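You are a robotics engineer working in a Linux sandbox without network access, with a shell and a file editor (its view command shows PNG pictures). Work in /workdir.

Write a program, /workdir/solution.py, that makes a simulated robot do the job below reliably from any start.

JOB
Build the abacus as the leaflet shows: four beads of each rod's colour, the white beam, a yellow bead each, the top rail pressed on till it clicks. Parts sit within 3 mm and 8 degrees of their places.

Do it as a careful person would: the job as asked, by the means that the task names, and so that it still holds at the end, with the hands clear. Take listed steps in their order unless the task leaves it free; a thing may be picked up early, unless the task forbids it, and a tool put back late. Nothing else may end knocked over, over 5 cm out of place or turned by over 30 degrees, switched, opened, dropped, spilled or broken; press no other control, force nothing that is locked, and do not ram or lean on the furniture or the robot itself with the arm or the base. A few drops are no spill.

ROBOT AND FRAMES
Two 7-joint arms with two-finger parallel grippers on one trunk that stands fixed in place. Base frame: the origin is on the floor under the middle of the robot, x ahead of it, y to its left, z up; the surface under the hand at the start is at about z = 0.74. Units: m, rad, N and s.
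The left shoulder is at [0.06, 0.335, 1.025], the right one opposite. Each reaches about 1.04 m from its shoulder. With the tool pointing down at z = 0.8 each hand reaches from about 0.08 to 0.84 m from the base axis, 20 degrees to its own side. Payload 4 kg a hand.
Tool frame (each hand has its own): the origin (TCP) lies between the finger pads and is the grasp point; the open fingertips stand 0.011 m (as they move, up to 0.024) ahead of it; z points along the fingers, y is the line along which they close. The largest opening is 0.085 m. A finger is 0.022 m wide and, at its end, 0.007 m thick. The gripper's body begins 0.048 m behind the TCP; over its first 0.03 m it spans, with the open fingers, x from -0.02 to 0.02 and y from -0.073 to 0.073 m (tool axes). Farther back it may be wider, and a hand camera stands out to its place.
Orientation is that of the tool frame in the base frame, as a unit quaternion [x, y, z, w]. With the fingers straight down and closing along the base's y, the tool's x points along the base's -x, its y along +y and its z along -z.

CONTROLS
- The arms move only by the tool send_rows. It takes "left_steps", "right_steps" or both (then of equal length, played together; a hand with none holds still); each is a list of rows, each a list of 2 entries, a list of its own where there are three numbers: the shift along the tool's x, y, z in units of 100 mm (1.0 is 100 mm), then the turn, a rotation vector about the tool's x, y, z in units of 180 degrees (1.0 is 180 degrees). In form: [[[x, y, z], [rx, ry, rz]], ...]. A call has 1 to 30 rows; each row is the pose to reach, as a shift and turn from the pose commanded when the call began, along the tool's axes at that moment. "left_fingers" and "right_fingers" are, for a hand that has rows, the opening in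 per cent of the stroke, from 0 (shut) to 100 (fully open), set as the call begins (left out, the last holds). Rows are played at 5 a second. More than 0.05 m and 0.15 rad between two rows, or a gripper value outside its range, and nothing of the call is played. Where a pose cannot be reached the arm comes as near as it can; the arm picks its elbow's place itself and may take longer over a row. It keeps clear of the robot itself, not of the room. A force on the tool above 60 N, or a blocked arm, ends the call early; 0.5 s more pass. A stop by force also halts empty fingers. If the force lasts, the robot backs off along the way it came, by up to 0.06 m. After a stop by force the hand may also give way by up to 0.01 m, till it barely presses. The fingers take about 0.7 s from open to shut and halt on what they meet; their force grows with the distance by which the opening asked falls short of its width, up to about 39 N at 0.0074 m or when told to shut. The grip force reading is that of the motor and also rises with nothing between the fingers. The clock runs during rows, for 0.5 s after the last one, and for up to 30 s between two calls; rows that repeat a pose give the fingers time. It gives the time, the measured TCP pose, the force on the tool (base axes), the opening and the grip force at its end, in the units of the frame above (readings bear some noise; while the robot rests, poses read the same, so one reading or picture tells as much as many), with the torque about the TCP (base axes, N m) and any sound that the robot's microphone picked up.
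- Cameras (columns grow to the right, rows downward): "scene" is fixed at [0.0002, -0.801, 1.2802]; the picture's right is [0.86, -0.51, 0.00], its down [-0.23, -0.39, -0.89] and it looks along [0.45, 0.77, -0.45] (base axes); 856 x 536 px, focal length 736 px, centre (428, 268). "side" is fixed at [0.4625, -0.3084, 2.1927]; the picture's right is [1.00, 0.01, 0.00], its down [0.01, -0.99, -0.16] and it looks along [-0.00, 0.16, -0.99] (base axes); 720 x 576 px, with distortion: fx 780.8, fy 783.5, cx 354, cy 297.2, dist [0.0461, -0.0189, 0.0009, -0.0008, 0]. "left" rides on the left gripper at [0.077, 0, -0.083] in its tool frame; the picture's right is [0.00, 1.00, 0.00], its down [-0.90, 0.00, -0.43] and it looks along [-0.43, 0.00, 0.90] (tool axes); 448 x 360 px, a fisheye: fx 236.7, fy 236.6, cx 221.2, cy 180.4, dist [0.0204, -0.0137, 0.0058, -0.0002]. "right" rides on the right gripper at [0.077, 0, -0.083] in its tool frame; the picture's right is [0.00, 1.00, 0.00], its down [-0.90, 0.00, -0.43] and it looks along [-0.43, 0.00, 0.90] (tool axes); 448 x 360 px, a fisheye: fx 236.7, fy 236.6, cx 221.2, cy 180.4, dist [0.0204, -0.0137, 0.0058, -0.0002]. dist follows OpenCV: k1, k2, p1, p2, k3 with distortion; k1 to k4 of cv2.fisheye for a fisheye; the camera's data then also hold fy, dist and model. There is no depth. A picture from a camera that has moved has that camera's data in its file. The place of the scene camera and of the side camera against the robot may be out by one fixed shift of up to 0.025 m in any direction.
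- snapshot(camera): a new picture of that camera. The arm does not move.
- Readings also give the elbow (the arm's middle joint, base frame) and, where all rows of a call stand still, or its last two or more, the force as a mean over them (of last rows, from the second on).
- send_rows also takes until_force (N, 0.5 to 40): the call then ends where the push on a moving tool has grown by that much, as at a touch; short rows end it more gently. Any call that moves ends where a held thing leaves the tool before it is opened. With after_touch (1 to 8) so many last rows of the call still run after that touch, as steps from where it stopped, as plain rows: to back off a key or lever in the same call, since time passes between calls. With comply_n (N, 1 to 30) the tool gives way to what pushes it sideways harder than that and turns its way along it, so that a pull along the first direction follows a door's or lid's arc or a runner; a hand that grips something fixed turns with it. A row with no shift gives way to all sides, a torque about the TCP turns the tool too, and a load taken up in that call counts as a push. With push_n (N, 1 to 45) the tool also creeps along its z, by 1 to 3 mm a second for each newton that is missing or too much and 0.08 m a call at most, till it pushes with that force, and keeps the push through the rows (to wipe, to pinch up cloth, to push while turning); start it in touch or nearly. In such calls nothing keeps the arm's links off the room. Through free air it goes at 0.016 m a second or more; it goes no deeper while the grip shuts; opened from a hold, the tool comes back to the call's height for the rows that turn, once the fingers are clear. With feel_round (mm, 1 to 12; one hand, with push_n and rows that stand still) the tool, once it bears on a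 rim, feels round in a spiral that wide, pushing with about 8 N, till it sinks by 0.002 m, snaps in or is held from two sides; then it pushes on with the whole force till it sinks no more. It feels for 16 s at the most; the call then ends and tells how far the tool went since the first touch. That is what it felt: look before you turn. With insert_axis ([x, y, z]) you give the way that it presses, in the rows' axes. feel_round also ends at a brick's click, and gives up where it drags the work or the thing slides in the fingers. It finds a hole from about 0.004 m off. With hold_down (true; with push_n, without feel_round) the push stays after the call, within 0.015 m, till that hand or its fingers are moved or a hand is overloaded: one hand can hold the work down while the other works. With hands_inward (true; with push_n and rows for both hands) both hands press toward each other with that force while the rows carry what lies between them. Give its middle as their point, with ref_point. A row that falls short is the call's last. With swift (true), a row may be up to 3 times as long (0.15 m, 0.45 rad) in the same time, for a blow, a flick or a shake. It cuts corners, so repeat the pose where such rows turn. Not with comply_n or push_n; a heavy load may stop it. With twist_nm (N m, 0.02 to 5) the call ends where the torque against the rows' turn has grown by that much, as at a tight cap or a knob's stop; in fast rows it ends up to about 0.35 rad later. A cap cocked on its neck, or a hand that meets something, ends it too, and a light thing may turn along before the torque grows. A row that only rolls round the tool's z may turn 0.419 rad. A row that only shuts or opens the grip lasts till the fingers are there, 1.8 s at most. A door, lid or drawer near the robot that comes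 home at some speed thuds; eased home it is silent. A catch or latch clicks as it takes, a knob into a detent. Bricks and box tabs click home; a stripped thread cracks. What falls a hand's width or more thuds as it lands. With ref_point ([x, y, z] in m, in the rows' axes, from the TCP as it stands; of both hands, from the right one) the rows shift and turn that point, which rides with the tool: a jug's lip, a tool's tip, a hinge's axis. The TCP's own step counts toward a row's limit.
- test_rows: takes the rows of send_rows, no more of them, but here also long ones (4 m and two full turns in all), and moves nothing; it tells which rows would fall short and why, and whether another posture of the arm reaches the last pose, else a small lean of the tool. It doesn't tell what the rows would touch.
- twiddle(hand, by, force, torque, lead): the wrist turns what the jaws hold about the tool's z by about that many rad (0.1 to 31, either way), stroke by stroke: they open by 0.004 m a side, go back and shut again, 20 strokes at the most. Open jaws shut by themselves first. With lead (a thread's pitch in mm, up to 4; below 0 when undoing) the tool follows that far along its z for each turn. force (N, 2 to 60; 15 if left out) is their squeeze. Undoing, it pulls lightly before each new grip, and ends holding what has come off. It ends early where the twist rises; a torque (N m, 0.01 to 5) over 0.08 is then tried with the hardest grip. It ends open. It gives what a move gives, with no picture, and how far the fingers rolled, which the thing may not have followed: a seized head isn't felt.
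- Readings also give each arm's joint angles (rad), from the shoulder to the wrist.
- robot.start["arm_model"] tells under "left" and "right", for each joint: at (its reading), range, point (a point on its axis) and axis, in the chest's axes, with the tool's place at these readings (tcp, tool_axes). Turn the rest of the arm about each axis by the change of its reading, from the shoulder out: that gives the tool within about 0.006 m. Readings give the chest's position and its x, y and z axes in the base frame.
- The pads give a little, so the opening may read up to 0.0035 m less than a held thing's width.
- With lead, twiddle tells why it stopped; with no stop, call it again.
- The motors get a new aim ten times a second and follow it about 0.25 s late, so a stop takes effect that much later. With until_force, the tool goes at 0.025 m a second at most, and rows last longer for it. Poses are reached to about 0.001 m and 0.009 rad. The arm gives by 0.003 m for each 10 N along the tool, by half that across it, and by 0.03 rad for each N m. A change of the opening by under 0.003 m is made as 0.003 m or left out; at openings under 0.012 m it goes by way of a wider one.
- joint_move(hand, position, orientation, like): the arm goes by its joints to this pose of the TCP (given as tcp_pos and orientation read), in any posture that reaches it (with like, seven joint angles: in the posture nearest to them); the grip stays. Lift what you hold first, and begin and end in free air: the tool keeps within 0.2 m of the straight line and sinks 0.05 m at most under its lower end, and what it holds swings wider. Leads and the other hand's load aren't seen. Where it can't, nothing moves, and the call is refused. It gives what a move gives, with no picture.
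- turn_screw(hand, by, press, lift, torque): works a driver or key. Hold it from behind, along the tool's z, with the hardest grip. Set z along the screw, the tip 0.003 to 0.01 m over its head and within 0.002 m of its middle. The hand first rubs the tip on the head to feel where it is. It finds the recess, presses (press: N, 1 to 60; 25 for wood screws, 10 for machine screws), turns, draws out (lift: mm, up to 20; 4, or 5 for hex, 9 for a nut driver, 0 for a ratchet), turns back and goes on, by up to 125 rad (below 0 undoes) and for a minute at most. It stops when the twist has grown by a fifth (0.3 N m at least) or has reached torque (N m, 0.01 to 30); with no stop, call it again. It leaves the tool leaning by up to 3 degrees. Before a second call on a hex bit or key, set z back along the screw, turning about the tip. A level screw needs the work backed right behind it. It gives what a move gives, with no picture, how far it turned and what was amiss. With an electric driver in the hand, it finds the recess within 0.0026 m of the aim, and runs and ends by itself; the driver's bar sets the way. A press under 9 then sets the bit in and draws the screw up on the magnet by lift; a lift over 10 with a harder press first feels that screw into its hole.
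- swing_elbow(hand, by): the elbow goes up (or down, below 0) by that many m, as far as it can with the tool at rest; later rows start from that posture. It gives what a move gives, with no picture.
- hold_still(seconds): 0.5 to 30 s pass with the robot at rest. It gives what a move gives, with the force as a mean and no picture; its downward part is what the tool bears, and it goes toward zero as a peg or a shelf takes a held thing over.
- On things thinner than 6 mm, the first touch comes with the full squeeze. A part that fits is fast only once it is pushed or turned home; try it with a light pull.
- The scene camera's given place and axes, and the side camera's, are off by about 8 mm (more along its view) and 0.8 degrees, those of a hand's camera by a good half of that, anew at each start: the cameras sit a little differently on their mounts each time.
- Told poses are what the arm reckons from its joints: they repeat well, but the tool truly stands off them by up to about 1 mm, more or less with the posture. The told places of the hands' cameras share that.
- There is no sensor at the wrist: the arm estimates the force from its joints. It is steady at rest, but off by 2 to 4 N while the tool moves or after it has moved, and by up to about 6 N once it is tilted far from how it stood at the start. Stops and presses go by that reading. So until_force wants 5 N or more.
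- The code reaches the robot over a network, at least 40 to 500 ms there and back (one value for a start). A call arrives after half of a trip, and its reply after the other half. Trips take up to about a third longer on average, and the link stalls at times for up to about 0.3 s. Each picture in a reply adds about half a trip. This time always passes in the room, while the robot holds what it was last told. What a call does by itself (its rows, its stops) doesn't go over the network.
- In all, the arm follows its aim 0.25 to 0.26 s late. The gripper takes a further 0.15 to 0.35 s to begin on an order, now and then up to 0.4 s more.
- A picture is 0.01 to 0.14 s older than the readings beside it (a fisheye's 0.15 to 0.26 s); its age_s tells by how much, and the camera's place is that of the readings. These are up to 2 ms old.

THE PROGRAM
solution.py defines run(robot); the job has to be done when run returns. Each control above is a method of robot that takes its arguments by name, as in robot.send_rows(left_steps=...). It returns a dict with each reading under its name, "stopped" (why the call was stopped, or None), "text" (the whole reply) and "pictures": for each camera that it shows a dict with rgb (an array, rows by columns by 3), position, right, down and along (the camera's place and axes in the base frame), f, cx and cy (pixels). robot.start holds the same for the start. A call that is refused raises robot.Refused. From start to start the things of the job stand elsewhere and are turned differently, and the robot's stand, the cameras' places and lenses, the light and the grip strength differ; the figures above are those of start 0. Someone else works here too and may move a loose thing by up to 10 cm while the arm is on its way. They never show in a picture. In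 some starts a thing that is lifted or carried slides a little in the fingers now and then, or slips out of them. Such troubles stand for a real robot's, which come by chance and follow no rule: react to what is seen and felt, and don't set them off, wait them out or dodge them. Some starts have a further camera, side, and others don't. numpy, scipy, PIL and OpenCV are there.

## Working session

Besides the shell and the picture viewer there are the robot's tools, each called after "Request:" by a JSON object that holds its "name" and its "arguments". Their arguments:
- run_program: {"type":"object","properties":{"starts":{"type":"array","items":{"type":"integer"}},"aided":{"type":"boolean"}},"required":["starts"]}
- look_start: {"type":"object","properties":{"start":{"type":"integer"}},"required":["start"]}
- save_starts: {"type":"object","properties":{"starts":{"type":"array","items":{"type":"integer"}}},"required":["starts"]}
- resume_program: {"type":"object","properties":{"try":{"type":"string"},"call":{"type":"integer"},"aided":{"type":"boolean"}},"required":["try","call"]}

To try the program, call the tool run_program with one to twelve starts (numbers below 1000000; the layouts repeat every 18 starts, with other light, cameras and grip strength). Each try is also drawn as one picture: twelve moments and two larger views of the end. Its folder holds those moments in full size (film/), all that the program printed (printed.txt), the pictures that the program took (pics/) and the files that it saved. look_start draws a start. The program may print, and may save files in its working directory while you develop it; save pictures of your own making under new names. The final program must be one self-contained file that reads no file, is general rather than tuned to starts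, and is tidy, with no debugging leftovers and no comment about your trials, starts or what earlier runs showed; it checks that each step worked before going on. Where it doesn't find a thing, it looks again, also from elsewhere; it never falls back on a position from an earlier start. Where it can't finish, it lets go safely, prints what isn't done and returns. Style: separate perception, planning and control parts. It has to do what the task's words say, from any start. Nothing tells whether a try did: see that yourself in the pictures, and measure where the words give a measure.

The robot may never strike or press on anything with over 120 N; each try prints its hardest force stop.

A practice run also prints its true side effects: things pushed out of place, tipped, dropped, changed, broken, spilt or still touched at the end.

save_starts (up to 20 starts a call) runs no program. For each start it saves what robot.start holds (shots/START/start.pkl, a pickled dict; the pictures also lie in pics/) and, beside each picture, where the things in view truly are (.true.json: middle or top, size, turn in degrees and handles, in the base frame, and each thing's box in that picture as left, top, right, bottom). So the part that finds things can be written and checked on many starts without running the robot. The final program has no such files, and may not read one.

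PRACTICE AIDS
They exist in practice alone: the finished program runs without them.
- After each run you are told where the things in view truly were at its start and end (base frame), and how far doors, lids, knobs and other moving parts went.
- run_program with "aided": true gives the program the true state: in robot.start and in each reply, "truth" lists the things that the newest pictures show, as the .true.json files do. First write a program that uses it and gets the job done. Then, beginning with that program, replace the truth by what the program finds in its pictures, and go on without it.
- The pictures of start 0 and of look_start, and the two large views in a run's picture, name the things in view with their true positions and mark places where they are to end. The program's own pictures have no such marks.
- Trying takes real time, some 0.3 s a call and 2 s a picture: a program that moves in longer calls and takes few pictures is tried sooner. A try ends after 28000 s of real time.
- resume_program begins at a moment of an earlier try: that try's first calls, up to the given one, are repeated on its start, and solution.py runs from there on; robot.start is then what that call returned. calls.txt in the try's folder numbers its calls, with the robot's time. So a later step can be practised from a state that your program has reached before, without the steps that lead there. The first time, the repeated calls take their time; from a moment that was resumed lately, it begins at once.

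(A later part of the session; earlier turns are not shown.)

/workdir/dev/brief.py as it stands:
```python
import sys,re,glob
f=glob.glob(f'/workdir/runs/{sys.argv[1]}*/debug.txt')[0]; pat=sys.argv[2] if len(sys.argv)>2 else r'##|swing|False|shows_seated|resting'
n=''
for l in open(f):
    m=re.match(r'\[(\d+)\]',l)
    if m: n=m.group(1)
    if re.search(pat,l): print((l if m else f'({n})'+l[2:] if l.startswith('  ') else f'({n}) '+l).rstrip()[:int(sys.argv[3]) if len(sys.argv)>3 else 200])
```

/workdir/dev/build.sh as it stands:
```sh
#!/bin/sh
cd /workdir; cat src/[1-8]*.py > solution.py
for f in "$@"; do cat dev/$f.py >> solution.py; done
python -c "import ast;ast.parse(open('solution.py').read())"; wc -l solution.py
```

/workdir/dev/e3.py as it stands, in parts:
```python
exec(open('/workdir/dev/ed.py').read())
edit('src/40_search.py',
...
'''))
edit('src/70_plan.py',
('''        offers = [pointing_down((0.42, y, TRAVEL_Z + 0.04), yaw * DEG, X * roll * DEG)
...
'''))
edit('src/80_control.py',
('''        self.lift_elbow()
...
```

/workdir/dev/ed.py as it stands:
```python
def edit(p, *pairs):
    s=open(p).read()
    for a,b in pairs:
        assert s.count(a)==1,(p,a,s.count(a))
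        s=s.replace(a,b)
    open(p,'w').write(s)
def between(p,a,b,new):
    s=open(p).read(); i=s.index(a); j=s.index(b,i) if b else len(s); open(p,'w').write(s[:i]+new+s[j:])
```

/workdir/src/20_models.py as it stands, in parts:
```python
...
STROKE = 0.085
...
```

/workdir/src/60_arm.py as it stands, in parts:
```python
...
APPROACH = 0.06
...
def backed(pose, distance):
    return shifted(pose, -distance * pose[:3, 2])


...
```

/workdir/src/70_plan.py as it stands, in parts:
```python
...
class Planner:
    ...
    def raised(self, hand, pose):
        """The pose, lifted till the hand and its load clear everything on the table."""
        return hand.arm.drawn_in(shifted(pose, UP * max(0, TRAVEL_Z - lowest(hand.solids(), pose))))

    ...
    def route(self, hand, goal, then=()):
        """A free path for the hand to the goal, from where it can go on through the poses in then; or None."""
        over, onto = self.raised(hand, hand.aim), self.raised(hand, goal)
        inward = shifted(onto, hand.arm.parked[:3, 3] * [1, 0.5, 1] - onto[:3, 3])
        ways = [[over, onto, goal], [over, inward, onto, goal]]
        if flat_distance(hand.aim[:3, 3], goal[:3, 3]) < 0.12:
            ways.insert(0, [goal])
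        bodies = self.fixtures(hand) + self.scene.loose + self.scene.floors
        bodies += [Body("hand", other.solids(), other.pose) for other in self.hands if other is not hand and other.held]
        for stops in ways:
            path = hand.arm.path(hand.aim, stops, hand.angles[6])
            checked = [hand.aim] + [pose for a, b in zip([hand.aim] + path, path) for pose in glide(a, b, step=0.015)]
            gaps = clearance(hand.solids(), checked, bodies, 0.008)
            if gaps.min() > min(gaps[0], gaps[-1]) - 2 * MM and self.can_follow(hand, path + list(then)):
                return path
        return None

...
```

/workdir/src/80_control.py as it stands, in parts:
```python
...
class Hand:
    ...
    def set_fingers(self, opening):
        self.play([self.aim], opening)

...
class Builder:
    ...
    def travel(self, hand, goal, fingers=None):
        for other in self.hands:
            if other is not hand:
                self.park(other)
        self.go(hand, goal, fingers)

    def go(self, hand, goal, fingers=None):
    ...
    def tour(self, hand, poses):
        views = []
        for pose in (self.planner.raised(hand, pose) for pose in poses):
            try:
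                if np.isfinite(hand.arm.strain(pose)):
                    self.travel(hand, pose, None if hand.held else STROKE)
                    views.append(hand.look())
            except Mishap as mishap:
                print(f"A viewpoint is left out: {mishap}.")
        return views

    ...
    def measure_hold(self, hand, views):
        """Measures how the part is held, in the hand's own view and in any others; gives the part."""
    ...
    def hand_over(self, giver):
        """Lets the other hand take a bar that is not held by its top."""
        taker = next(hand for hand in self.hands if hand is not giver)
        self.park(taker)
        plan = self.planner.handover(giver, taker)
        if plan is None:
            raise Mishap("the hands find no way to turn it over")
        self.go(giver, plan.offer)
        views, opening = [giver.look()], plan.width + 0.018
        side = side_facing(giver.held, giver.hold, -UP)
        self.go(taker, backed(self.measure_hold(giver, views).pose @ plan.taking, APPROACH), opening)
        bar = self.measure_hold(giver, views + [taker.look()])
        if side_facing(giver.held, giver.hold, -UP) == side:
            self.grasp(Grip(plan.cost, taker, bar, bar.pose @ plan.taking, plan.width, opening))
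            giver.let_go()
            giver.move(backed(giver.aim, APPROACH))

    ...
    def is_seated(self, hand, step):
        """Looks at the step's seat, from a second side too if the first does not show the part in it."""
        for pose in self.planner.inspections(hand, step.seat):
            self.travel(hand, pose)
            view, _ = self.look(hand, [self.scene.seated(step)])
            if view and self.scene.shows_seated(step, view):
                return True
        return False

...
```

Request:
{"name": "resume_program", "arguments": {"try": "runs/011_start4", "call": 348}}

```text
start 4: the program ran to its end; ended at 890 s after 84 calls; force stops 0; side effects: none; picture: runs/013_start4/film.png
truly, at the start (base frame, m): abacus base middle [0.561, -0.046, 0.824], turned -178.0 degrees; red bead middle [0.731, 0.106, 0.753], turned -109.0 degrees; red bead middle [0.792, 0.273, 0.757], turned 15.0 degrees; red bead middle [0.651, 0.273, 0.757], turned -11.0 degrees; red bead middle [0.596, -0.166, 0.753], turned -106.0 degrees; yellow bead middle [0.633, 0.334, 0.757], turned 140.0 degrees; blue bead middle [0.666, 0.12, 0.757], turned -19.0 degrees; blue bead middle [0.779, 0.377, 0.752], turned -71.0 degrees; blue bead middle [0.568, 0.312, 0.757], turned -76.0 degrees; blue bead middle [0.447, -0.193, 0.749], turned -126.0 degrees; yellow bead middle [0.401, 0.279, 0.749], turned 21.0 degrees; green bead middle [0.632, -0.295, 0.757], turned -90.0 degrees; green bead middle [0.46, 0.197, 0.749], turned 4.0 degrees; green bead middle [0.614, -0.361, 0.757], turned -54.0 degrees; green bead middle [0.376, -0.239, 0.749], turned -93.0 degrees; yellow bead middle [0.549, -0.236, 0.757], turned -44.0 degrees
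truly, at the end (base frame, m): abacus base middle [0.561, -0.046, 0.824], turned -178.0 degrees; red bead middle [0.606, -0.045, 0.811], turned -49.0 degrees; red bead middle [0.606, -0.045, 0.793], turned 19.0 degrees; red bead middle [0.606, -0.045, 0.775], turned 74.0 degrees; red bead middle [0.606, -0.045, 0.829], turned 135.0 degrees; yellow bead middle [0.562, -0.046, 0.875], turned 142.0 degrees; blue bead middle [0.561, -0.047, 0.811], turned -21.0 degrees; blue bead middle [0.561, -0.046, 0.829], turned -124.0 degrees; blue bead middle [0.562, -0.046, 0.793], turned -74.0 degrees; blue bead middle [0.562, -0.046, 0.775], turned -124.0 degrees; yellow bead middle [0.516, -0.047, 0.875], turned 22.0 degrees; green bead middle [0.517, -0.048, 0.793], turned -85.0 degrees; green bead middle [0.516, -0.048, 0.829], turned 7.0 degrees; green bead middle [0.517, -0.048, 0.775], turned -52.0 degrees; green bead middle [0.517, -0.047, 0.811], turned -93.0 degrees; yellow bead middle [0.606, -0.045, 0.875], turned -43.0 degrees
top rail: the right hand finds no way to [ 0.62 -0.23  1.02].
top rail: the right hand finds no way to [ 0.62 -0.23  1.02].
top rail: the right hand finds no way to [ 0.62 -0.23  1.02].
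The abacus is built.
```

```bash
cd /workdir && python dev/brief.py 013_start4 '^(?!.*snap (right|left))' 215 | grep -v "holes_show 0.0s -1 0.20" | sed -n 6,125p
```

```text
[9] send_rows right 14 {'right_fingers': 99.99999999999999} t 741.6 [0.5771, -0.0793, 0.9426] q [0.23, 0.75, -0.45, 1.15, 0.31, 1.3, 1.25] ey -0.271 w 0.0851 F [-1.0, -0.4, -0.6] []
(10)  holes_show 0.0s 1 0.73
(10)  search 8.0s n=1 rail [ 558.7 -112.6  749. ] yaw 7.1 tilt 180.0
(10)  choose_grip 3.3s left cost 9.69 open 0.039 rail [ 558.7 -112.6  749. ] yaw 7.1 tilt 180.0 yaw/lean [  7. -12.   0.   0.] hold [-50.   -0.   21.1] [  0. -12.]
[11] send_rows right 17 {} t 757.1 [0.4207, -0.3601, 1.0604] q [-0.11, 0.13, -0.03, 1.67, 0.0, 1.34, 0.08] ey -0.3419 w 0.0851 F [0.2, 0.0, -0.1] []
[12] send_rows left 24 {'left_fingers': 45.88235294117648} t 762.9 [0.4887, -0.0785, 0.9642] q [0.75, 0.93, -0.16, 0.69, 0.2, 1.72, 1.92] ey 0.104 w 0.0392 F [0.7, 1.0, 2.3] []
[13] send_rows left 3 {'left_fingers': 45.88235294117648} t 764.3 [0.4947, -0.1164, 0.9566] q [0.82, 1.04, -0.18, 0.47, 0.26, 1.81, 2.14] ey 0.069 w 0.0392 F [1.5, 1.1, 1.5] []
(14)  check_base 0.1s True [563.4 -45.7 740.1] yaw -178.6 tilt 0.1 [380.61   0.85]
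(14)  holes_show 0.0s 1 0.20
(14)  holes_show 0.0s -1 0.63
(14)  review 0.3s n=1 rail [ 560.  -112.2  749. ] yaw 7.1 tilt 180.0
(14)  choose_grip 0.9s left cost 9.35 open 0.039 rail [ 560.  -112.2  749. ] yaw 7.1 tilt 180.0 yaw/lean [  7. -12.   0.   0.] hold [-50.   -0.   21.1] [  0. -12.]
[15] send_rows left 5 {'left_fingers': 45.88235294117648} t 767.4 [0.513, -0.1349, 0.8282] q [0.81, 1.2, -0.18, 0.53, 0.27, 1.59, 2.11] ey 0.0489 w 0.0392 F [1.3, 0.4, 1.3] []
(16)  check_base 0.0s True [563.1 -45.3 739.9] yaw -178.5 tilt 0.0 [502.08   0.78]
(16)  holes_show 0.0s 1 0.20
(16)  holes_show 0.0s -1 0.70
(16)  review 0.3s n=1 rail [ 559.9 -112.   749. ] yaw 7.0 tilt 180.0
(16)  choose_grip 0.8s left cost 9.34 open 0.039 rail [ 559.9 -112.   749. ] yaw 7.0 tilt 180.0 yaw/lean [  7. -12.   0.   0.] hold [-50.    0.   21.1] [  0. -12.]
[17] send_rows left 8 {'until_force': 9, 'left_fingers': 45.88235294117648} t 771.9 [0.5112, -0.1223, 0.7704] q [0.79, 1.22, -0.18, 0.69, 0.28, 1.42, 2.09] ey 0.0541 w 0.0392 F [0.4, 0.8, 3.2] []
(18)  still_there 0.1s True [ 559.9 -111.7  749. ] yaw 6.9 tilt 180.0 [1081.3     0.78]
[19] send_rows left 2 {'left_fingers': 0.0} t 773.7 [0.5112, -0.1223, 0.7703] q [0.79, 1.22, -0.18, 0.69, 0.28, 1.42, 2.09] ey 0.0541 w 0.0278 F [0.9, 1.1, 2.9] []
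[20] send_rows left 6 {} t 775.5 [0.5113, -0.1223, 0.8296] q [0.79, 1.15, -0.18, 0.64, 0.28, 1.54, 2.1] ey 0.061 w 0.0278 F [1.3, 1.8, 1.9] []
(20)  line_up 0.0s None
(20)  handover 0.8s 2.84 [ 540. -200.  970.] yaw -160.0 tilt 135.0 taking [10.  12.9 -0. ] yaw 0.0 tilt 90.0
[21] send_rows left 11 {} t 779.1 [0.5402, -0.2006, 0.9703] q [0.36, 0.73, -0.56, 1.48, -0.06, 0.32, 2.18] ey 0.2389 w 0.0278 F [1.1, 0.0, 0.9] []
(22)  holes_show 0.0s 1 0.20
(22)  holes_show 0.0s -1 0.60
(22)  find_in_hand 0.6s 0.86 [-49.5  -0.7  22.4] axis [ -0.  -11.7] [ 592.3 -198.6  954.9] yaw 20.4 tilt 123.5
[23] send_rows right 2 {} t 781.0 [0.4205, -0.3598, 1.0603] q [-0.11, 0.14, -0.03, 1.67, 0.0, 1.34, 0.08] ey -0.3419 w 0.0851 F [-0.4, 1.0, -1.0] []
[24] swing_elbow right 0 {} t 781.9 [0.4205, -0.3598, 1.0603] q [-0.11, 0.14, -0.03, 1.67, 0.0, 1.34, 0.08] ey -0.3419 w 0.0851 F [-0.4, 1.0, -0.9] []
[25] send_rows right 2 {} t 783.1 [0.4205, -0.3598, 1.0603] q [-0.11, 0.14, -0.03, 1.67, 0.0, 1.34, 0.08] ey -0.3419 w 0.0851 F [-0.4, 1.0, -1.0] []
[26] swing_elbow right 0 {} t 784.0 [0.4205, -0.3598, 1.0603] q [-0.11, 0.14, -0.03, 1.67, 0.0, 1.34, 0.08] ey -0.3419 w 0.0851 F [-0.4, 0.9, -0.9] []
[27] joint_move right 0 {} t 784.9 [0.4205, -0.3598, 1.0603] q [-0.11, 0.14, -0.03, 1.67, 0.0, 1.34, 0.08] ey -0.3419 w 0.0851 F [-0.4, 1.0, -0.9] []
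(27) ## top rail: the right hand finds no way to [ 0.62 -0.23  1.02].
(27)  line_up 0.0s None
(27)  handover 0.1s 2.84 [ 540. -200.  970.] yaw -160.0 tilt 135.0 taking [10.  12.9 -0. ] yaw 0.0 tilt 90.0
[28] send_rows left 2 {} t 786.0 [0.5402, -0.2007, 0.97] q [0.36, 0.73, -0.56, 1.48, -0.06, 0.32, 2.18] ey 0.2389 w 0.0278 F [1.0, 0.0, 1.0] []
(29)  holes_show 0.0s 1 0.20
(29)  holes_show 0.0s -1 0.60
(29)  find_in_hand 0.8s 0.88 [-49.6  -0.7  22.5] axis [  0.1 -11.7] [ 592.4 -198.7  954.6] yaw 20.3 tilt 123.5
[30] send_rows right 2 {} t 788.0 [0.4205, -0.3598, 1.0603] q [-0.11, 0.14, -0.03, 1.67, 0.0, 1.34, 0.08] ey -0.3419 w 0.0851 F [-0.4, 1.0, -0.9] []
[31] swing_elbow right 0 {} t 788.9 [0.4205, -0.3598, 1.0603] q [-0.11, 0.14, -0.03, 1.67, 0.0, 1.34, 0.08] ey -0.3419 w 0.0851 F [-0.4, 1.1, -0.9] []
[32] send_rows right 2 {} t 789.9 [0.4205, -0.3598, 1.0603] q [-0.11, 0.14, -0.03, 1.67, 0.0, 1.34, 0.08] ey -0.3419 w 0.0851 F [-0.4, 1.0, -0.9] []
[33] swing_elbow right 0 {} t 790.8 [0.4205, -0.3598, 1.0603] q [-0.11, 0.14, -0.03, 1.67, 0.0, 1.34, 0.08] ey -0.3419 w 0.0851 F [-0.4, 1.0, -1.0] []
[34] joint_move right 0 {} t 791.6 [0.4205, -0.3598, 1.0603] q [-0.11, 0.14, -0.03, 1.67, 0.0, 1.34, 0.08] ey -0.3419 w 0.0851 F [-0.4, 1.0, -1.0] []
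(34) ## top rail: the right hand finds no way to [ 0.62 -0.23  1.02].
(34)  line_up 0.0s None
(34)  handover 0.1s 2.84 [ 540. -200.  970.] yaw -160.0 tilt 135.0 taking [10.  12.9 -0. ] yaw 0.0 tilt 90.0
[35] send_rows left 2 {} t 792.7 [0.5399, -0.1994, 0.9697] q [0.34, 0.74, -0.58, 1.48, -0.07, 0.32, 2.2] ey 0.2439 w 0.0278 F [2.5, 0.9, 0.6] []
(36)  holes_show 0.0s 1 0.20
(36)  holes_show 0.0s -1 0.60
(36)  find_in_hand 1.0s 0.85 [-49.6  -1.1  21.9] axis [ -0.3 -11.7] [ 592.  -197.9  954.6] yaw 20.0 tilt 123.3
[37] send_rows right 2 {} t 794.9 [0.4205, -0.3598, 1.0603] q [-0.11, 0.14, -0.03, 1.67, 0.0, 1.34, 0.08] ey -0.3419 w 0.0851 F [-0.4, 1.1, -1.0] []
[38] swing_elbow right 0 {} t 795.8 [0.4205, -0.3598, 1.0603] q [-0.11, 0.14, -0.03, 1.67, 0.0, 1.34, 0.08] ey -0.3419 w 0.0851 F [-0.4, 1.0, -1.0] []
[39] send_rows right 2 {} t 796.8 [0.4205, -0.3598, 1.0603] q [-0.11, 0.14, -0.03, 1.67, 0.0, 1.34, 0.08] ey -0.3419 w 0.0851 F [-0.4, 1.0, -1.0] []
[40] swing_elbow right 0 {} t 797.7 [0.4205, -0.3598, 1.0603] q [-0.11, 0.14, -0.03, 1.67, 0.0, 1.34, 0.08] ey -0.3419 w 0.0851 F [-0.4, 1.0, -1.0] []
[41] joint_move right 0 {} t 798.5 [0.4205, -0.3598, 1.0603] q [-0.11, 0.14, -0.03, 1.67, 0.0, 1.34, 0.08] ey -0.3419 w 0.0851 F [-0.4, 1.0, -1.0] []
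(41) ## top rail: the right hand finds no way to [ 0.62 -0.23  1.02].
(41)  line_up 0.0s None
(41)  handover 0.1s 2.84 [ 540. -200.  970.] yaw -160.0 tilt 135.0 taking [10.  12.9 -0. ] yaw 0.0 tilt 90.0
[42] send_rows left 2 {} t 799.6 [0.5392, -0.2004, 0.9695] q [0.35, 0.73, -0.57, 1.48, -0.06, 0.31, 2.19] ey 0.2411 w 0.0278 F [1.5, -0.2, 1.1] []
(43)  holes_show 0.0s 1 0.20
(43)  holes_show 0.0s -1 0.60
(43)  find_in_hand 0.7s 0.86 [-49.9  -1.   22. ] axis [ -0.3 -11.7] [ 591.7 -198.8  955. ] yaw 20.1 tilt 123.1
[44] send_rows right 10 {'right_fingers': 42.352941176470594} t 803.8 [0.6144, -0.2334, 1.0158] q [-0.18, 0.81, -0.18, 0.9, -0.41, 1.66, 0.4] ey -0.389 w 0.0363 F [-0.4, -1.8, -1.2] []
(45)  holes_show 0.0s 1 0.20
(45)  holes_show 0.0s -1 0.60
(45)  find_in_hand 2.2s 0.78 [-49.9  -1.   22.9] axis [  0.4 -11.7] [ 591.9 -199.4  954.4] yaw 19.6 tilt 123.2
[46] send_rows right 8 {'until_force': 9, 'right_fingers': 42.352941176470594} t 809.4 [0.6041, -0.2028, 0.9663] q [-0.14, 0.8, -0.18, 1.08, -0.41, 1.48, 0.42] ey -0.377 w 0.0363 F [-0.3, -1.1, -1.0] []
(47)  still_there 0.1s True [ 590.4 -199.4  954.7] yaw 19.6 tilt 123.2 [1152.7     0.48]
[48] send_rows right 2 {'right_fingers': 0.0} t 811.2 [0.6039, -0.2027, 0.9661] q [-0.14, 0.81, -0.18, 1.07, -0.41, 1.48, 0.42] ey -0.3779 w 0.0166 F [-0.2, -0.6, -1.1] []
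[49] send_rows left 2 {'left_fingers': 44.470588235294116} t 812.6 [0.5395, -0.2003, 0.9695] q [0.35, 0.73, -0.57, 1.48, -0.06, 0.31, 2.2] ey 0.242 w 0.0377 F [0.6, 0.4, 0.5] []
[50] send_rows left 3 {} t 813.8 [0.5248, -0.1603, 1.0121] q [0.23, 0.62, -0.65, 1.56, -0.08, 0.37, 2.21] ey 0.282 w 0.0377 F [1.3, 0.6, 1.2] []
(50)  line_up 0.0s None
[51] send_rows left 28 {} t 820.1 [0.423, 0.3414, 1.0575] q [0.62, 0.15, 0.74, 1.69, -0.08, 1.34, 0.24] ey 0.2961 w 0.0377 F [1.7, -1.0, 2.0] []
[52] send_rows left 2 {} t 821.1 [0.4204, 0.3603, 1.0603] q [0.57, 0.15, 0.77, 1.69, -0.1, 1.35, 0.22] ey 0.2999 w 0.0377 F [0.8, 0.5, 0.3] []
[53] swing_elbow left 0 {} t 822.0 [0.4204, 0.3601, 1.0602] q [0.57, 0.15, 0.77, 1.69, -0.1, 1.35, 0.22] ey 0.2999 w 0.0377 F [0.8, 0.5, 0.3] []
[54] joint_move left 0 {} t 824.8 [0.4203, 0.3598, 1.0599] q [-0.09, 0.13, -0.01, 1.67, 0.0, 1.34, 0.08] ey 0.3409 w 0.0377 F [1.4, -0.2, 2.4] []
(54)  handover 0.3s 4.21 [ 540. -200.  970.] yaw -140.0 tilt 135.0 taking [-50.    0.   16.6] yaw 180.0 tilt 180.0
[55] send_rows right 30 {} t 832.0 [0.5444, -0.2003, 0.9699] q [0.16, 0.92, 0.41, 0.92, -0.69, 1.96, -2.13] ey -0.2831 w 0.017 F [-2.2, -0.3, -3.5] []
[56] send_rows right 3 {} t 833.1 [0.5398, -0.1998, 0.97] q [0.13, 0.9, 0.44, 1.03, -0.8, 1.93, -2.19] ey -0.2941 w 0.017 F [0.3, -1.6, -3.2] []
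(57)  holes_show 0.0s 1 0.20
(57)  find_in_hand 0.6s 0.94 [-11.8  -0.6  19.8] axis [ 0.1 57.3] [ 540.  -181.8  955.5] yaw -138.6 tilt 45.1
[58] send_rows left 16 {'left_fingers': 51.76470588235293} t 838.0 [0.5418, -0.1078, 1.0105] q [0.6, 0.44, -0.1, 1.74, -0.5, 0.22, -0.96] ey 0.235 w 0.0444 F [2.1, 0.8, 1.7] []
(59)  holes_show 0.0s 1 0.10
(59)  find_in_hand 1.7s 0.76 [-14.4  -0.7  15.8] axis [ 0.2 57.3] [ 543.9 -182.4  958.3] yaw -139.0 tilt 45.1
[60] send_rows left 9 {'until_force': 9, 'left_fingers': 51.76470588235293} t 843.4 [0.5745, -0.1407, 0.9704] q [0.61, 0.58, -0.11, 1.64, -0.5, 0.17, -0.93] ey 0.2032 w 0.0444 F [1.6, 1.2, 2.1] []
(61)  still_there 0.1s True [ 543.4 -183.   958.4] yaw -139.1 tilt 45.1 [879.06   0.77]
[62] send_rows left 2 {'left_fingers': 0.0} t 845.2 [0.574, -0.1401, 0.9698] q [0.61, 0.58, -0.11, 1.64, -0.5, 0.17, -0.93] ey 0.2032 w 0.0259 F [0.4, 3.0, 2.6] []
[63] send_rows right 2 {'right_fingers': 31.764705882352942} t 846.6 [0.5398, -0.2007, 0.9701] q [0.13, 0.9, 0.44, 1.04, -0.8, 1.92, -2.19] ey -0.2949 w 0.0274 F [-0.1, -2.3, -3.0] []
[64] send_rows right 3 {} t 847.8 [0.5672, -0.2327, 1.0124] q [-0.02, 0.94, 0.26, 0.78, -0.73, 2.05, -2.34] ey -0.344 w 0.0274 F [-1.1, 0.1, -1.7] []
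[65] send_rows right 2 {} t 848.9 [0.5671, -0.2326, 1.0125] q [-0.02, 0.94, 0.26, 0.78, -0.73, 2.05, -2.34] ey -0.344 w 0.0274 F [-1.1, 0.1, -1.7] []
[66] swing_elbow right 0 {} t 849.8 [0.5671, -0.2326, 1.0125] q [-0.02, 0.94, 0.26, 0.78, -0.73, 2.05, -2.34] ey -0.344 w 0.0274 F [-1.1, 0.1, -1.7] []
[67] send_rows right 2 {} t 850.8 [0.5671, -0.2326, 1.0125] q [-0.02, 0.94, 0.26, 0.78, -0.73, 2.05, -2.34] ey -0.344 w 0.0274 F [-1.1, 0.1, -1.7] []
[68] send_rows right 3 {} t 852.4 [0.5671, -0.2332, 1.0603] q [-0.23, 0.96, -0.45, 0.62, -0.31, 2.05, -2.66] ey -0.4151 w 0.0274 F [-0.9, -1.5, -2.4] []
[69] swing_elbow right 0 {} t 853.2 [0.5671, -0.2329, 1.06] q [-0.23, 0.97, -0.45, 0.62, -0.31, 2.05, -2.65] ey -0.4151 w 0.0274 F [-0.9, -1.5, -2.4] []
[70] joint_move right 0 {} t 861.9 [0.4198, -0.3595, 1.0606] q [-0.15, 0.13, -0.07, 1.67, 0.01, 1.34, 0.07] ey -0.344 w 0.0274 F [0.2, 0.2, -0.6] []
[71] send_rows right 2 {} t 862.9 [0.4203, -0.361, 1.0594] q [-0.15, 0.14, -0.07, 1.67, 0.01, 1.34, 0.09] ey -0.3441 w 0.0274 F [0.1, 0.2, -1.5] []
[72] send_rows left 14 {} t 866.3 [0.6111, 0.0559, 0.956] q [0.46, 0.81, 0.0, 0.92, -0.01, 1.42, -0.48] ey 0.2001 w 0.0259 F [0.9, 0.4, 1.2] []
(73)  holes_show 0.0s 1 0.10
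(73)  find_in_hand 0.5s 0.82 [-50.3   0.3  17.2] axis [-0.4  0. ] [560.8  53.9 938.9] yaw -178.4 tilt 0.5
(73)  check_base 0.0s True [562.4 -45.6 740. ] yaw -178.4 tilt 0.1 [417.85   0.88]
(73)  line_up 0.7s cost 0.64 lift 0 yaw/lean [-178.    0.   -0.    0.]
[74] send_rows left 4 {} t 868.4 [0.6118, -0.0438, 0.9555] q [0.6, 1.0, 0.02, 0.53, -0.02, 1.62, -0.62] ey 0.1351 w 0.0259 F [1.6, 2.1, 2.5] []
[75] send_rows left 12 {'until_force': 7} t 871.9 [0.6132, -0.044, 0.9245] q [0.6, 1.0, 0.02, 0.62, -0.02, 1.52, -0.62] ey 0.1349 w 0.0259 F [1.1, 0.1, 3.7] []
[76] send_rows left 2 {'left_fingers': 42.23529411764706} t 873.3 [0.6132, -0.0444, 0.9229] q [0.6, 1.01, 0.02, 0.61, -0.02, 1.53, -0.62] ey 0.134 w 0.0363 F [2.1, -1.5, 2.9] []
[77] send_rows left 2 {} t 874.3 [0.6133, -0.0433, 0.9537] q [0.59, 1.01, 0.02, 0.52, -0.02, 1.62, -0.62] ey 0.135 w 0.0363 F [3.5, 0.8, 2.6] []
[78] send_rows left 7 {'left_fingers': 0.0} t 876.3 [0.5625, -0.046, 0.9687] q [0.6, 0.85, -0.11, 0.8, 0.08, 1.5, -0.02] ey 0.1561 w 0.0 F [2.4, 0.2, 2.1] []
[79] send_rows left 19 {'until_force': 6} t 880.6 [0.5632, -0.0461, 0.9397] q [0.6, 0.86, -0.11, 0.87, 0.08, 1.42, -0.03] ey 0.155 w 0.0 F [-0.5, 1.5, 3.8] ['stopped in row 18 (left hand): the force on the tool chan
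[80] send_rows left 9 {'push_n': 15} t 883.0 [0.5629, -0.0457, 0.9385] q [0.6, 0.86, -0.11, 0.88, 0.08, 1.4, -0.03] ey 0.155 w 0.0 F [-1.2, 2.2, 14.7] ['heard: snap']
[81] send_rows left 3 {} t 884.2 [0.5627, -0.0455, 0.9788] q [0.6, 0.85, -0.1, 0.78, 0.08, 1.52, -0.02] ey 0.1562 w 0.0 F [0.6, -0.7, 2.9] []
[82] send_rows left 7 {} t 886.2 [0.5595, 0.0545, 0.9549] q [0.52, 0.69, 0.04, 1.16, -0.02, 1.29, -0.52] ey 0.202 w 0.0 F [2.6, 0.0, 0.6] []
(83)  check_base 0.1s True [562.  -45.1 740. ] yaw -178.4 tilt 0.0 [379.41   0.92]
(83)  shows_seated 0.0s top rail True [958.96   0.86]
[84] send_rows left 13 {} t 889.8 [0.4185, 0.3594, 1.0614] q [0.04, 0.13, 0.14, 1.67, -0.02, 1.34, 0.1] ey 0.3332 w 0.0 F [1.5, 0.3, 2.2] []
(84) ## The abacus is built.
```

View /workdir/runs/013_start4/film.png

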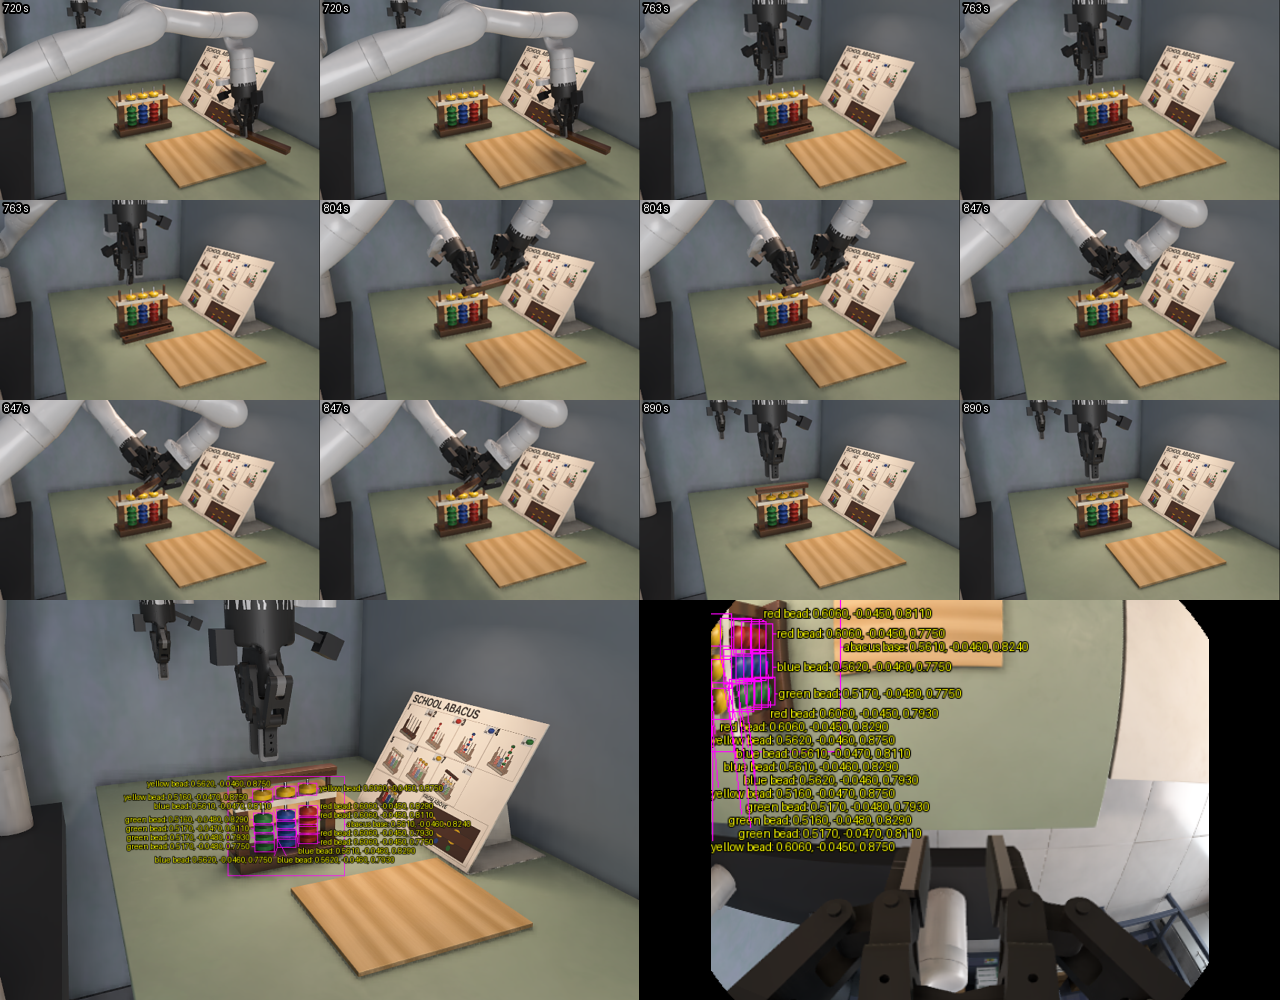

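```bash
cd /workdir && cat > dev/e4.py <<'E'
exec(open('/workdir/dev/ed.py').read())
edit('src/70_plan.py',
('''        ways = [[over, onto, goal], [over, inward, onto, goal]]
''','''        ways = [[over, onto, goal], [over, inward, onto, goal], [over, self.raised(hand, backed(goal, 0.1)), goal]]
'''))
edit('src/80_control.py',
('''                    self.travel(hand, pose, None if hand.held else STROKE)
''','''                    self.travel(hand, pose)
                    if not hand.held and hand.opening < STROKE - 0.01:
                        hand.set_fingers(STROKE)
'''),
('''        self.go(taker, backed(self.measure_hold(giver, views).pose @ plan.taking, APPROACH), opening)
''','''        taker.set_fingers(opening)
        self.go(taker, backed(self.measure_hold(giver, views).pose @ plan.taking, APPROACH))
'''))
E
python dev/e4.py && dev/build.sh dev
```

```text
1975 solution.py
```

Request:
{"name": "run_program", "arguments": {"starts": [5,6,7,8,9,10]}}

```text
start 5: the program ran to its end; ended at 724 s after 333 calls; force stops 0; side effects: none; picture: runs/014_start5/film.png
truly, at the start (base frame, m): abacus base middle [0.595, 0.002, 0.824], turned -162.0 degrees; red bead middle [0.733, 0.21, 0.757], turned 139.0 degrees; red bead middle [0.795, 0.355, 0.757], turned 179.0 degrees; red bead middle [0.637, 0.177, 0.757], turned 147.0 degrees; red bead middle [0.655, -0.166, 0.753], turned 171.0 degrees; yellow bead middle [0.776, 0.146, 0.757], turned 57.0 degrees; blue bead middle [0.651, 0.277, 0.757], turned -33.0 degrees; blue bead middle [0.818, 0.28, 0.757], turned 53.0 degrees; blue bead middle [0.464, 0.137, 0.749], turned -110.0 degrees; blue bead middle [0.444, -0.222, 0.749], turned -138.0 degrees; yellow bead middle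 [0.511, 0.327, 0.753], turned 120.0 degrees; green bead middle [0.554, -0.176, 0.757], turned 113.0 degrees; green bead middle [0.536, 0.15, 0.757], turned 154.0 degrees; green bead middle [0.622, -0.355, 0.757], turned -13.0 degrees; green bead middle [0.426, -0.367, 0.749], turned 167.0 degrees; yellow bead middle [0.485, -0.331, 0.749], turned 172.0 degrees
truly, at the end (base frame, m): abacus base middle [0.595, 0.002, 0.824], turned -162.0 degrees; red bead middle [0.637, 0.017, 0.793], turned 147.0 degrees; red bead middle [0.637, 0.017, 0.811], turned -170.0 degrees; red bead middle [0.637, 0.017, 0.775], turned -110.0 degrees; red bead middle [0.638, 0.017, 0.829], turned 117.0 degrees; yellow bead middle [0.638, 0.017, 0.875], turned 75.0 degrees; blue bead middle [0.595, 0.002, 0.775], turned -22.0 degrees; blue bead middle [0.595, 0.003, 0.829], turned 71.0 degrees; blue bead middle [0.595, 0.002, 0.793], turned -106.0 degrees; blue bead middle [0.595, 0.002, 0.811], turned -156.0 degrees; yellow bead middle [0.552, -0.012, 0.875], turned 130.0 degrees; green bead middle [0.552, -0.012, 0.793], turned 117.0 degrees; green bead middle [0.553, -0.012, 0.811], turned 173.0 degrees; green bead middle [0.552, -0.012, 0.775], turned 8.0 degrees; green bead middle [0.552, -0.013, 0.829], turned -174.0 degrees; yellow bead middle [0.595, 0.003, 0.875], turned -169.0 degrees
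top rail: it met the tip of a rod.
top rail: it met the tip of a rod.
The abacus is built.

start 6: the program ran to its end; ended at 763 s after 346 calls; force stops 0; side effects: none; picture: runs/014_start6/film.png
truly, at the start (base frame, m): abacus base middle [0.587, 0.035, 0.824], turned -19.0 degrees; red bead middle [0.708, 0.149, 0.751], turned -45.0 degrees; red bead middle [0.641, 0.423, 0.753], turned 82.0 degrees; red bead middle [0.41, 0.025, 0.749], turned -7.0 degrees; red bead middle [0.75, -0.262, 0.757], turned 36.0 degrees; yellow bead middle [0.776, 0.423, 0.754], turned 180.0 degrees; blue bead middle [0.645, 0.155, 0.752], turned 149.0 degrees; blue bead middle [0.663, 0.27, 0.757], turned 179.0 degrees; blue bead middle [0.583, 0.226, 0.757], turned -43.0 degrees; blue bead middle [0.513, -0.352, 0.757], turned -43.0 degrees; yellow bead middle [0.578, 0.434, 0.749], turned 61.0 degrees; green bead middle [0.612, -0.384, 0.757], turned 84.0 degrees; green bead middle [0.364, 0.364, 0.749], turned -123.0 degrees; green bead middle [0.616, -0.321, 0.757], turned 85.0 degrees; green bead middle [0.528, -0.197, 0.757], turned -123.0 degrees; yellow bead middle [0.386, -0.215, 0.749], turned 138.0 degrees
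truly, at the end (base frame, m): abacus base middle [0.587, 0.035, 0.824], turned -19.0 degrees; red bead middle [0.545, 0.05, 0.811], turned -54.0 degrees; red bead middle [0.545, 0.05, 0.829], turned -26.0 degrees; red bead middle [0.545, 0.05, 0.775], turned 49.0 degrees; red bead middle [0.545, 0.05, 0.793], turned 17.0 degrees; yellow bead middle [0.63, 0.02, 0.875], turned 101.0 degrees; blue bead middle [0.587, 0.035, 0.829], turned 62.0 degrees; blue bead middle [0.587, 0.035, 0.793], turned 177.0 degrees; blue bead middle [0.587, 0.035, 0.775], turned -41.0 degrees; blue bead middle [0.587, 0.036, 0.811], turned -67.0 degrees; yellow bead middle [0.545, 0.05, 0.875], turned -47.0 degrees; green bead middle [0.629, 0.021, 0.793], turned 74.0 degrees; green bead middle [0.63, 0.021, 0.829], turned -154.0 degrees; green bead middle [0.629, 0.021, 0.775], turned 61.0 degrees; green bead middle [0.629, 0.021, 0.811], turned -132.0 degrees; yellow bead middle [0.587, 0.036, 0.875], turned 119.0 degrees
The abacus is built.

start 7: the program ran to its end; ended at 876 s after 341 calls; force stops 0; side effects: none; picture: runs/014_start7/film.png
truly, at the start (base frame, m): abacus base middle [0.56, -0.026, 0.824], turned 174.0 degrees; red bead middle [0.76, 0.101, 0.751], turned 165.0 degrees; red bead middle [0.788, 0.261, 0.757], turned -5.0 degrees; red bead middle [0.622, 0.106, 0.753], turned 165.0 degrees; red bead middle [0.573, -0.178, 0.757], turned 3.0 degrees; yellow bead middle [0.658, 0.19, 0.757], turned 16.0 degrees; blue bead middle [0.824, 0.37, 0.753], turned -63.0 degrees; blue bead middle [0.657, 0.358, 0.757], turned 81.0 degrees; blue bead middle [0.53, 0.25, 0.757], turned -29.0 degrees; blue bead middle [0.584, -0.324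, 0.757], turned -128.0 degrees; yellow bead middle [0.444, 0.243, 0.749], turned -98.0 degrees; green bead middle [0.829, -0.32, 0.753], turned 102.0 degrees; green bead middle [0.43, 0.144, 0.749], turned 79.0 degrees; green bead middle [0.638, -0.203, 0.757], turned -135.0 degrees; green bead middle [0.421, -0.26, 0.749], turned 137.0 degrees; yellow bead middle [0.512, -0.185, 0.754], turned 142.0 degrees
truly, at the end (base frame, m): 
green bead 4: it slipped out of the right hand.
green bead 4: none that a hand can grip is known, looking again.
green bead 4: none that a hand can grip is known, looking again.
Giving up: none is found that a hand can grip.
Not done: green bead 4, white beam, yellow bead on the red rod, yellow bead on the blue rod, yellow bead on the green rod, top rail.

start 8: the program ran to its end; ended at 823 s after 320 calls; force stops 0; side effects: none; picture: runs/014_start8/film.png
truly, at the start (base frame, m): abacus base middle [0.547, 0.037, 0.824], turned 33.0 degrees; red bead middle [0.781, 0.379, 0.752], turned -46.0 degrees; red bead middle [0.643, 0.171, 0.757], turned -125.0 degrees; red bead middle [0.6, 0.436, 0.749], turned 167.0 degrees; red bead middle [0.736, -0.085, 0.749], turned -109.0 degrees; yellow bead middle [0.57, 0.272, 0.757], turned -170.0 degrees; blue bead middle [0.704, 0.267, 0.757], turned 116.0 degrees; blue bead middle [0.641, 0.3, 0.757], turned -120.0 degrees; blue bead middle [0.375, 0.17, 0.749], turned -92.0 degrees; blue bead middle [0.389, -0.321, 0.749], turned 36.0 degrees; yellow bead middle [0.476, 0.276, 0.757], turned 24.0 degrees; green bead middle [0.582, -0.245, 0.757], turned -90.0 degrees; green bead middle [0.363, 0.402, 0.749], turned 90.0 degrees; green bead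 middle [0.584, -0.387, 0.752], turned -70.0 degrees; green bead middle [0.515, -0.193, 0.757], turned 56.0 degrees; yellow bead middle [0.415, -0.153, 0.749], turned 104.0 degrees
truly, at the end (base frame, m): abacus base middle [0.547, 0.037, 0.824], turned 33.0 degrees; red bead middle [0.509, 0.012, 0.829], turned 9.0 degrees; red bead middle [0.51, 0.013, 0.775], turned -60.0 degrees; red bead middle [0.51, 0.012, 0.793], turned 117.0 degrees; red bead middle [0.509, 0.013, 0.811], turned -49.0 degrees; yellow bead middle [0.548, 0.038, 0.875], turned -137.0 degrees; blue bead middle [0.548, 0.037, 0.793], turned 124.0 degrees; blue bead middle [0.547, 0.037, 0.775], turned -115.0 degrees; blue bead middle [0.547, 0.037, 0.811], turned -90.0 degrees; blue bead middle [0.548, 0.037, 0.829], turned 68.0 degrees; yellow bead middle [0.585, 0.062, 0.875], turned 26.0 degrees; green bead middle [0.586, 0.062, 0.793], turned -102.0 degrees; green bead middle [0.585, 0.062, 0.811], turned 123.0 degrees; green bead middle [0.586, 0.062, 0.829], turned 61.0 degrees; green bead middle [0.585, 0.062, 0.775], turned 53.0 degrees; yellow bead middle [0.509, 0.013, 0.875], turned 106.0 degrees
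The abacus is built.

start 9: the program ran to its end; ended at 627 s after 309 calls; force stops 0; side effects: none; picture: runs/014_start9/film.png
truly, at the start (base frame, m): abacus base middle [0.64, 0.026, 0.824], turned 145.0 degrees; red bead middle [0.783, 0.269, 0.757], turned -29.0 degrees; red bead middle [0.631, 0.402, 0.757], turned -35.0 degrees; red bead middle [0.651, 0.211, 0.757], turned -90.0 degrees; red bead middle [0.636, -0.134, 0.757], turned 118.0 degrees; yellow bead middle [0.791, 0.366, 0.757], turned -134.0 degrees; blue bead middle [0.678, 0.303, 0.757], turned -35.0 degrees; blue bead middle [0.74, 0.202, 0.757], turned 160.0 degrees; blue bead middle [0.472, 0.301, 0.749], turned -62.0 degrees; blue bead middle [0.388, -0.151, 0.749], turned 9.0 degrees; yellow bead middle [0.598, 0.269, 0.757], turned 59.0 degrees; green bead middle [0.64, -0.206, 0.757], turned -79.0 degrees; green bead middle [0.561, 0.17, 0.757], turned -94.0 degrees; green bead middle [0.623, -0.313, 0.757], turned -47.0 degrees; green bead middle [0.473, -0.18, 0.749], turned 142.0 degrees; yellow bead middle [0.54, -0.284, 0.757], turned 92.0 degrees
truly, at the end (base frame, m): abacus base middle [0.64, 0.025, 0.824], turned 145.0 degrees; red bead middle [0.677, -0.001, 0.775], turned -18.0 degrees; red bead middle [0.454, 0.401, 0.749], turned -143.0 degrees; red bead middle [0.677, 0.0, 0.811], turned -154.0 degrees; red bead middle [0.677, -0.001, 0.793], turned 103.0 degrees; yellow bead middle [0.791, 0.366, 0.757], turned -134.0 degrees; blue bead middle [0.678, 0.303, 0.757], turned -35.0 degrees; blue bead middle [0.74, 0.202, 0.757], turned 160.0 degrees; blue bead middle [0.472, 0.301, 0.749], turned -62.0 degrees; blue bead middle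 [0.388, -0.151, 0.749], turned 9.0 degrees; yellow bead middle [0.598, 0.269, 0.757], turned 59.0 degrees; green bead middle [0.64, -0.206, 0.757], turned -79.0 degrees; green bead middle [0.561, 0.17, 0.757], turned -94.0 degrees; green bead middle [0.623, -0.313, 0.757], turned -46.0 degrees; green bead middle [0.473, -0.18, 0.749], turned 142.0 degrees; yellow bead middle [0.54, -0.284, 0.757], turned 92.0 degrees
red bead 3: it met the tip of a rod.
red bead 3: it met the tip of a rod.
red bead 3: it met the tip of a rod.
red bead 3: it met the tip of a rod.
red bead 3: it met the tip of a rod.
red bead 3: it met the tip of a rod.
red bead 3: it met the tip of a rod.
red bead 3: it met the tip of a rod.
red bead 4: it does not show between the fingers.
Not done: red bead 4, blue bead 1, blue bead 2, blue bead 3, blue bead 4, green bead 1, green bead 2, green bead 3, green bead 4, white beam, yellow bead on the red rod, yellow bead on the blue rod, yellow bead on the green rod, top rail.

start 10: the program ran to its end; ended at 803 s after 360 calls; force stops 0; side effects: none; picture: runs/014_start10/film.png
truly, at the start (base frame, m): abacus base middle [0.527, 0.06, 0.824], turned -67.0 degrees; red bead middle [0.678, 0.38, 0.757], turned -41.0 degrees; red bead middle [0.577, 0.464, 0.757], turned 6.0 degrees; red bead middle [0.597, 0.3, 0.757], turned 7.0 degrees; red bead middle [0.585, -0.122, 0.757], turned -90.0 degrees; yellow bead middle [0.748, 0.393, 0.757], turned 18.0 degrees; blue bead middle [0.604, 0.215, 0.753], turned -7.0 degrees; blue bead middle [0.568, 0.354, 0.757], turned 87.0 degrees; blue bead middle [0.349, 0.332, 0.749], turned -58.0 degrees; blue bead middle [0.476, -0.25, 0.757], turned 139.0 degrees; yellow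 bead middle [0.389, 0.236, 0.749], turned -164.0 degrees; green bead middle [0.582, -0.195, 0.757], turned -90.0 degrees; green bead middle [0.526, 0.496, 0.749], turned -86.0 degrees; green bead middle [0.599, -0.25, 0.757], turned 93.0 degrees; green bead middle [0.481, -0.132, 0.757], turned -40.0 degrees; yellow bead middle [0.347, -0.25, 0.749], turned 76.0 degrees
truly, at the end (base frame, m): abacus base middle [0.527, 0.06, 0.824], turned -67.0 degrees; red bead middle [0.509, 0.102, 0.793], turned -41.0 degrees; red bead middle [0.509, 0.102, 0.811], turned -1.0 degrees; red bead middle [0.509, 0.102, 0.775], turned 19.0 degrees; red bead middle [0.509, 0.102, 0.829], turned 21.0 degrees; yellow bead middle [0.509, 0.102, 0.875], turned -48.0 degrees; blue bead middle [0.527, 0.061, 0.811], turned -1.0 degrees; blue bead middle [0.527, 0.061, 0.775], turned 17.0 degrees; blue bead middle [0.527, 0.06, 0.829], turned -108.0 degrees; blue bead middle [0.527, 0.061, 0.793], turned -97.0 degrees; yellow bead middle [0.545, 0.02, 0.875], turned 160.0 degrees; green bead middle [0.545, 0.019, 0.793], turned -78.0 degrees; green bead middle [0.545, 0.019, 0.829], turned 120.0 degrees; green bead middle [0.545, 0.019, 0.811], turned 159.0 degrees; green bead middle [0.545, 0.019, 0.775], turned 68.0 degrees; yellow bead middle [0.527, 0.06, 0.875], turned -177.0 degrees
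blue bead 3: it met the tip of a rod.
blue bead 3: it met the tip of a rod.
blue bead 3: it met the tip of a rod.
blue bead 3: it met the tip of a rod.
blue bead 3: it met the tip of a rod.
blue bead 3: it met the tip of a rod.
blue bead 3: it met the tip of a rod.
blue bead 3: it met the tip of a rod.
blue bead 3: it met the tip of a rod.
The abacus is built.
```

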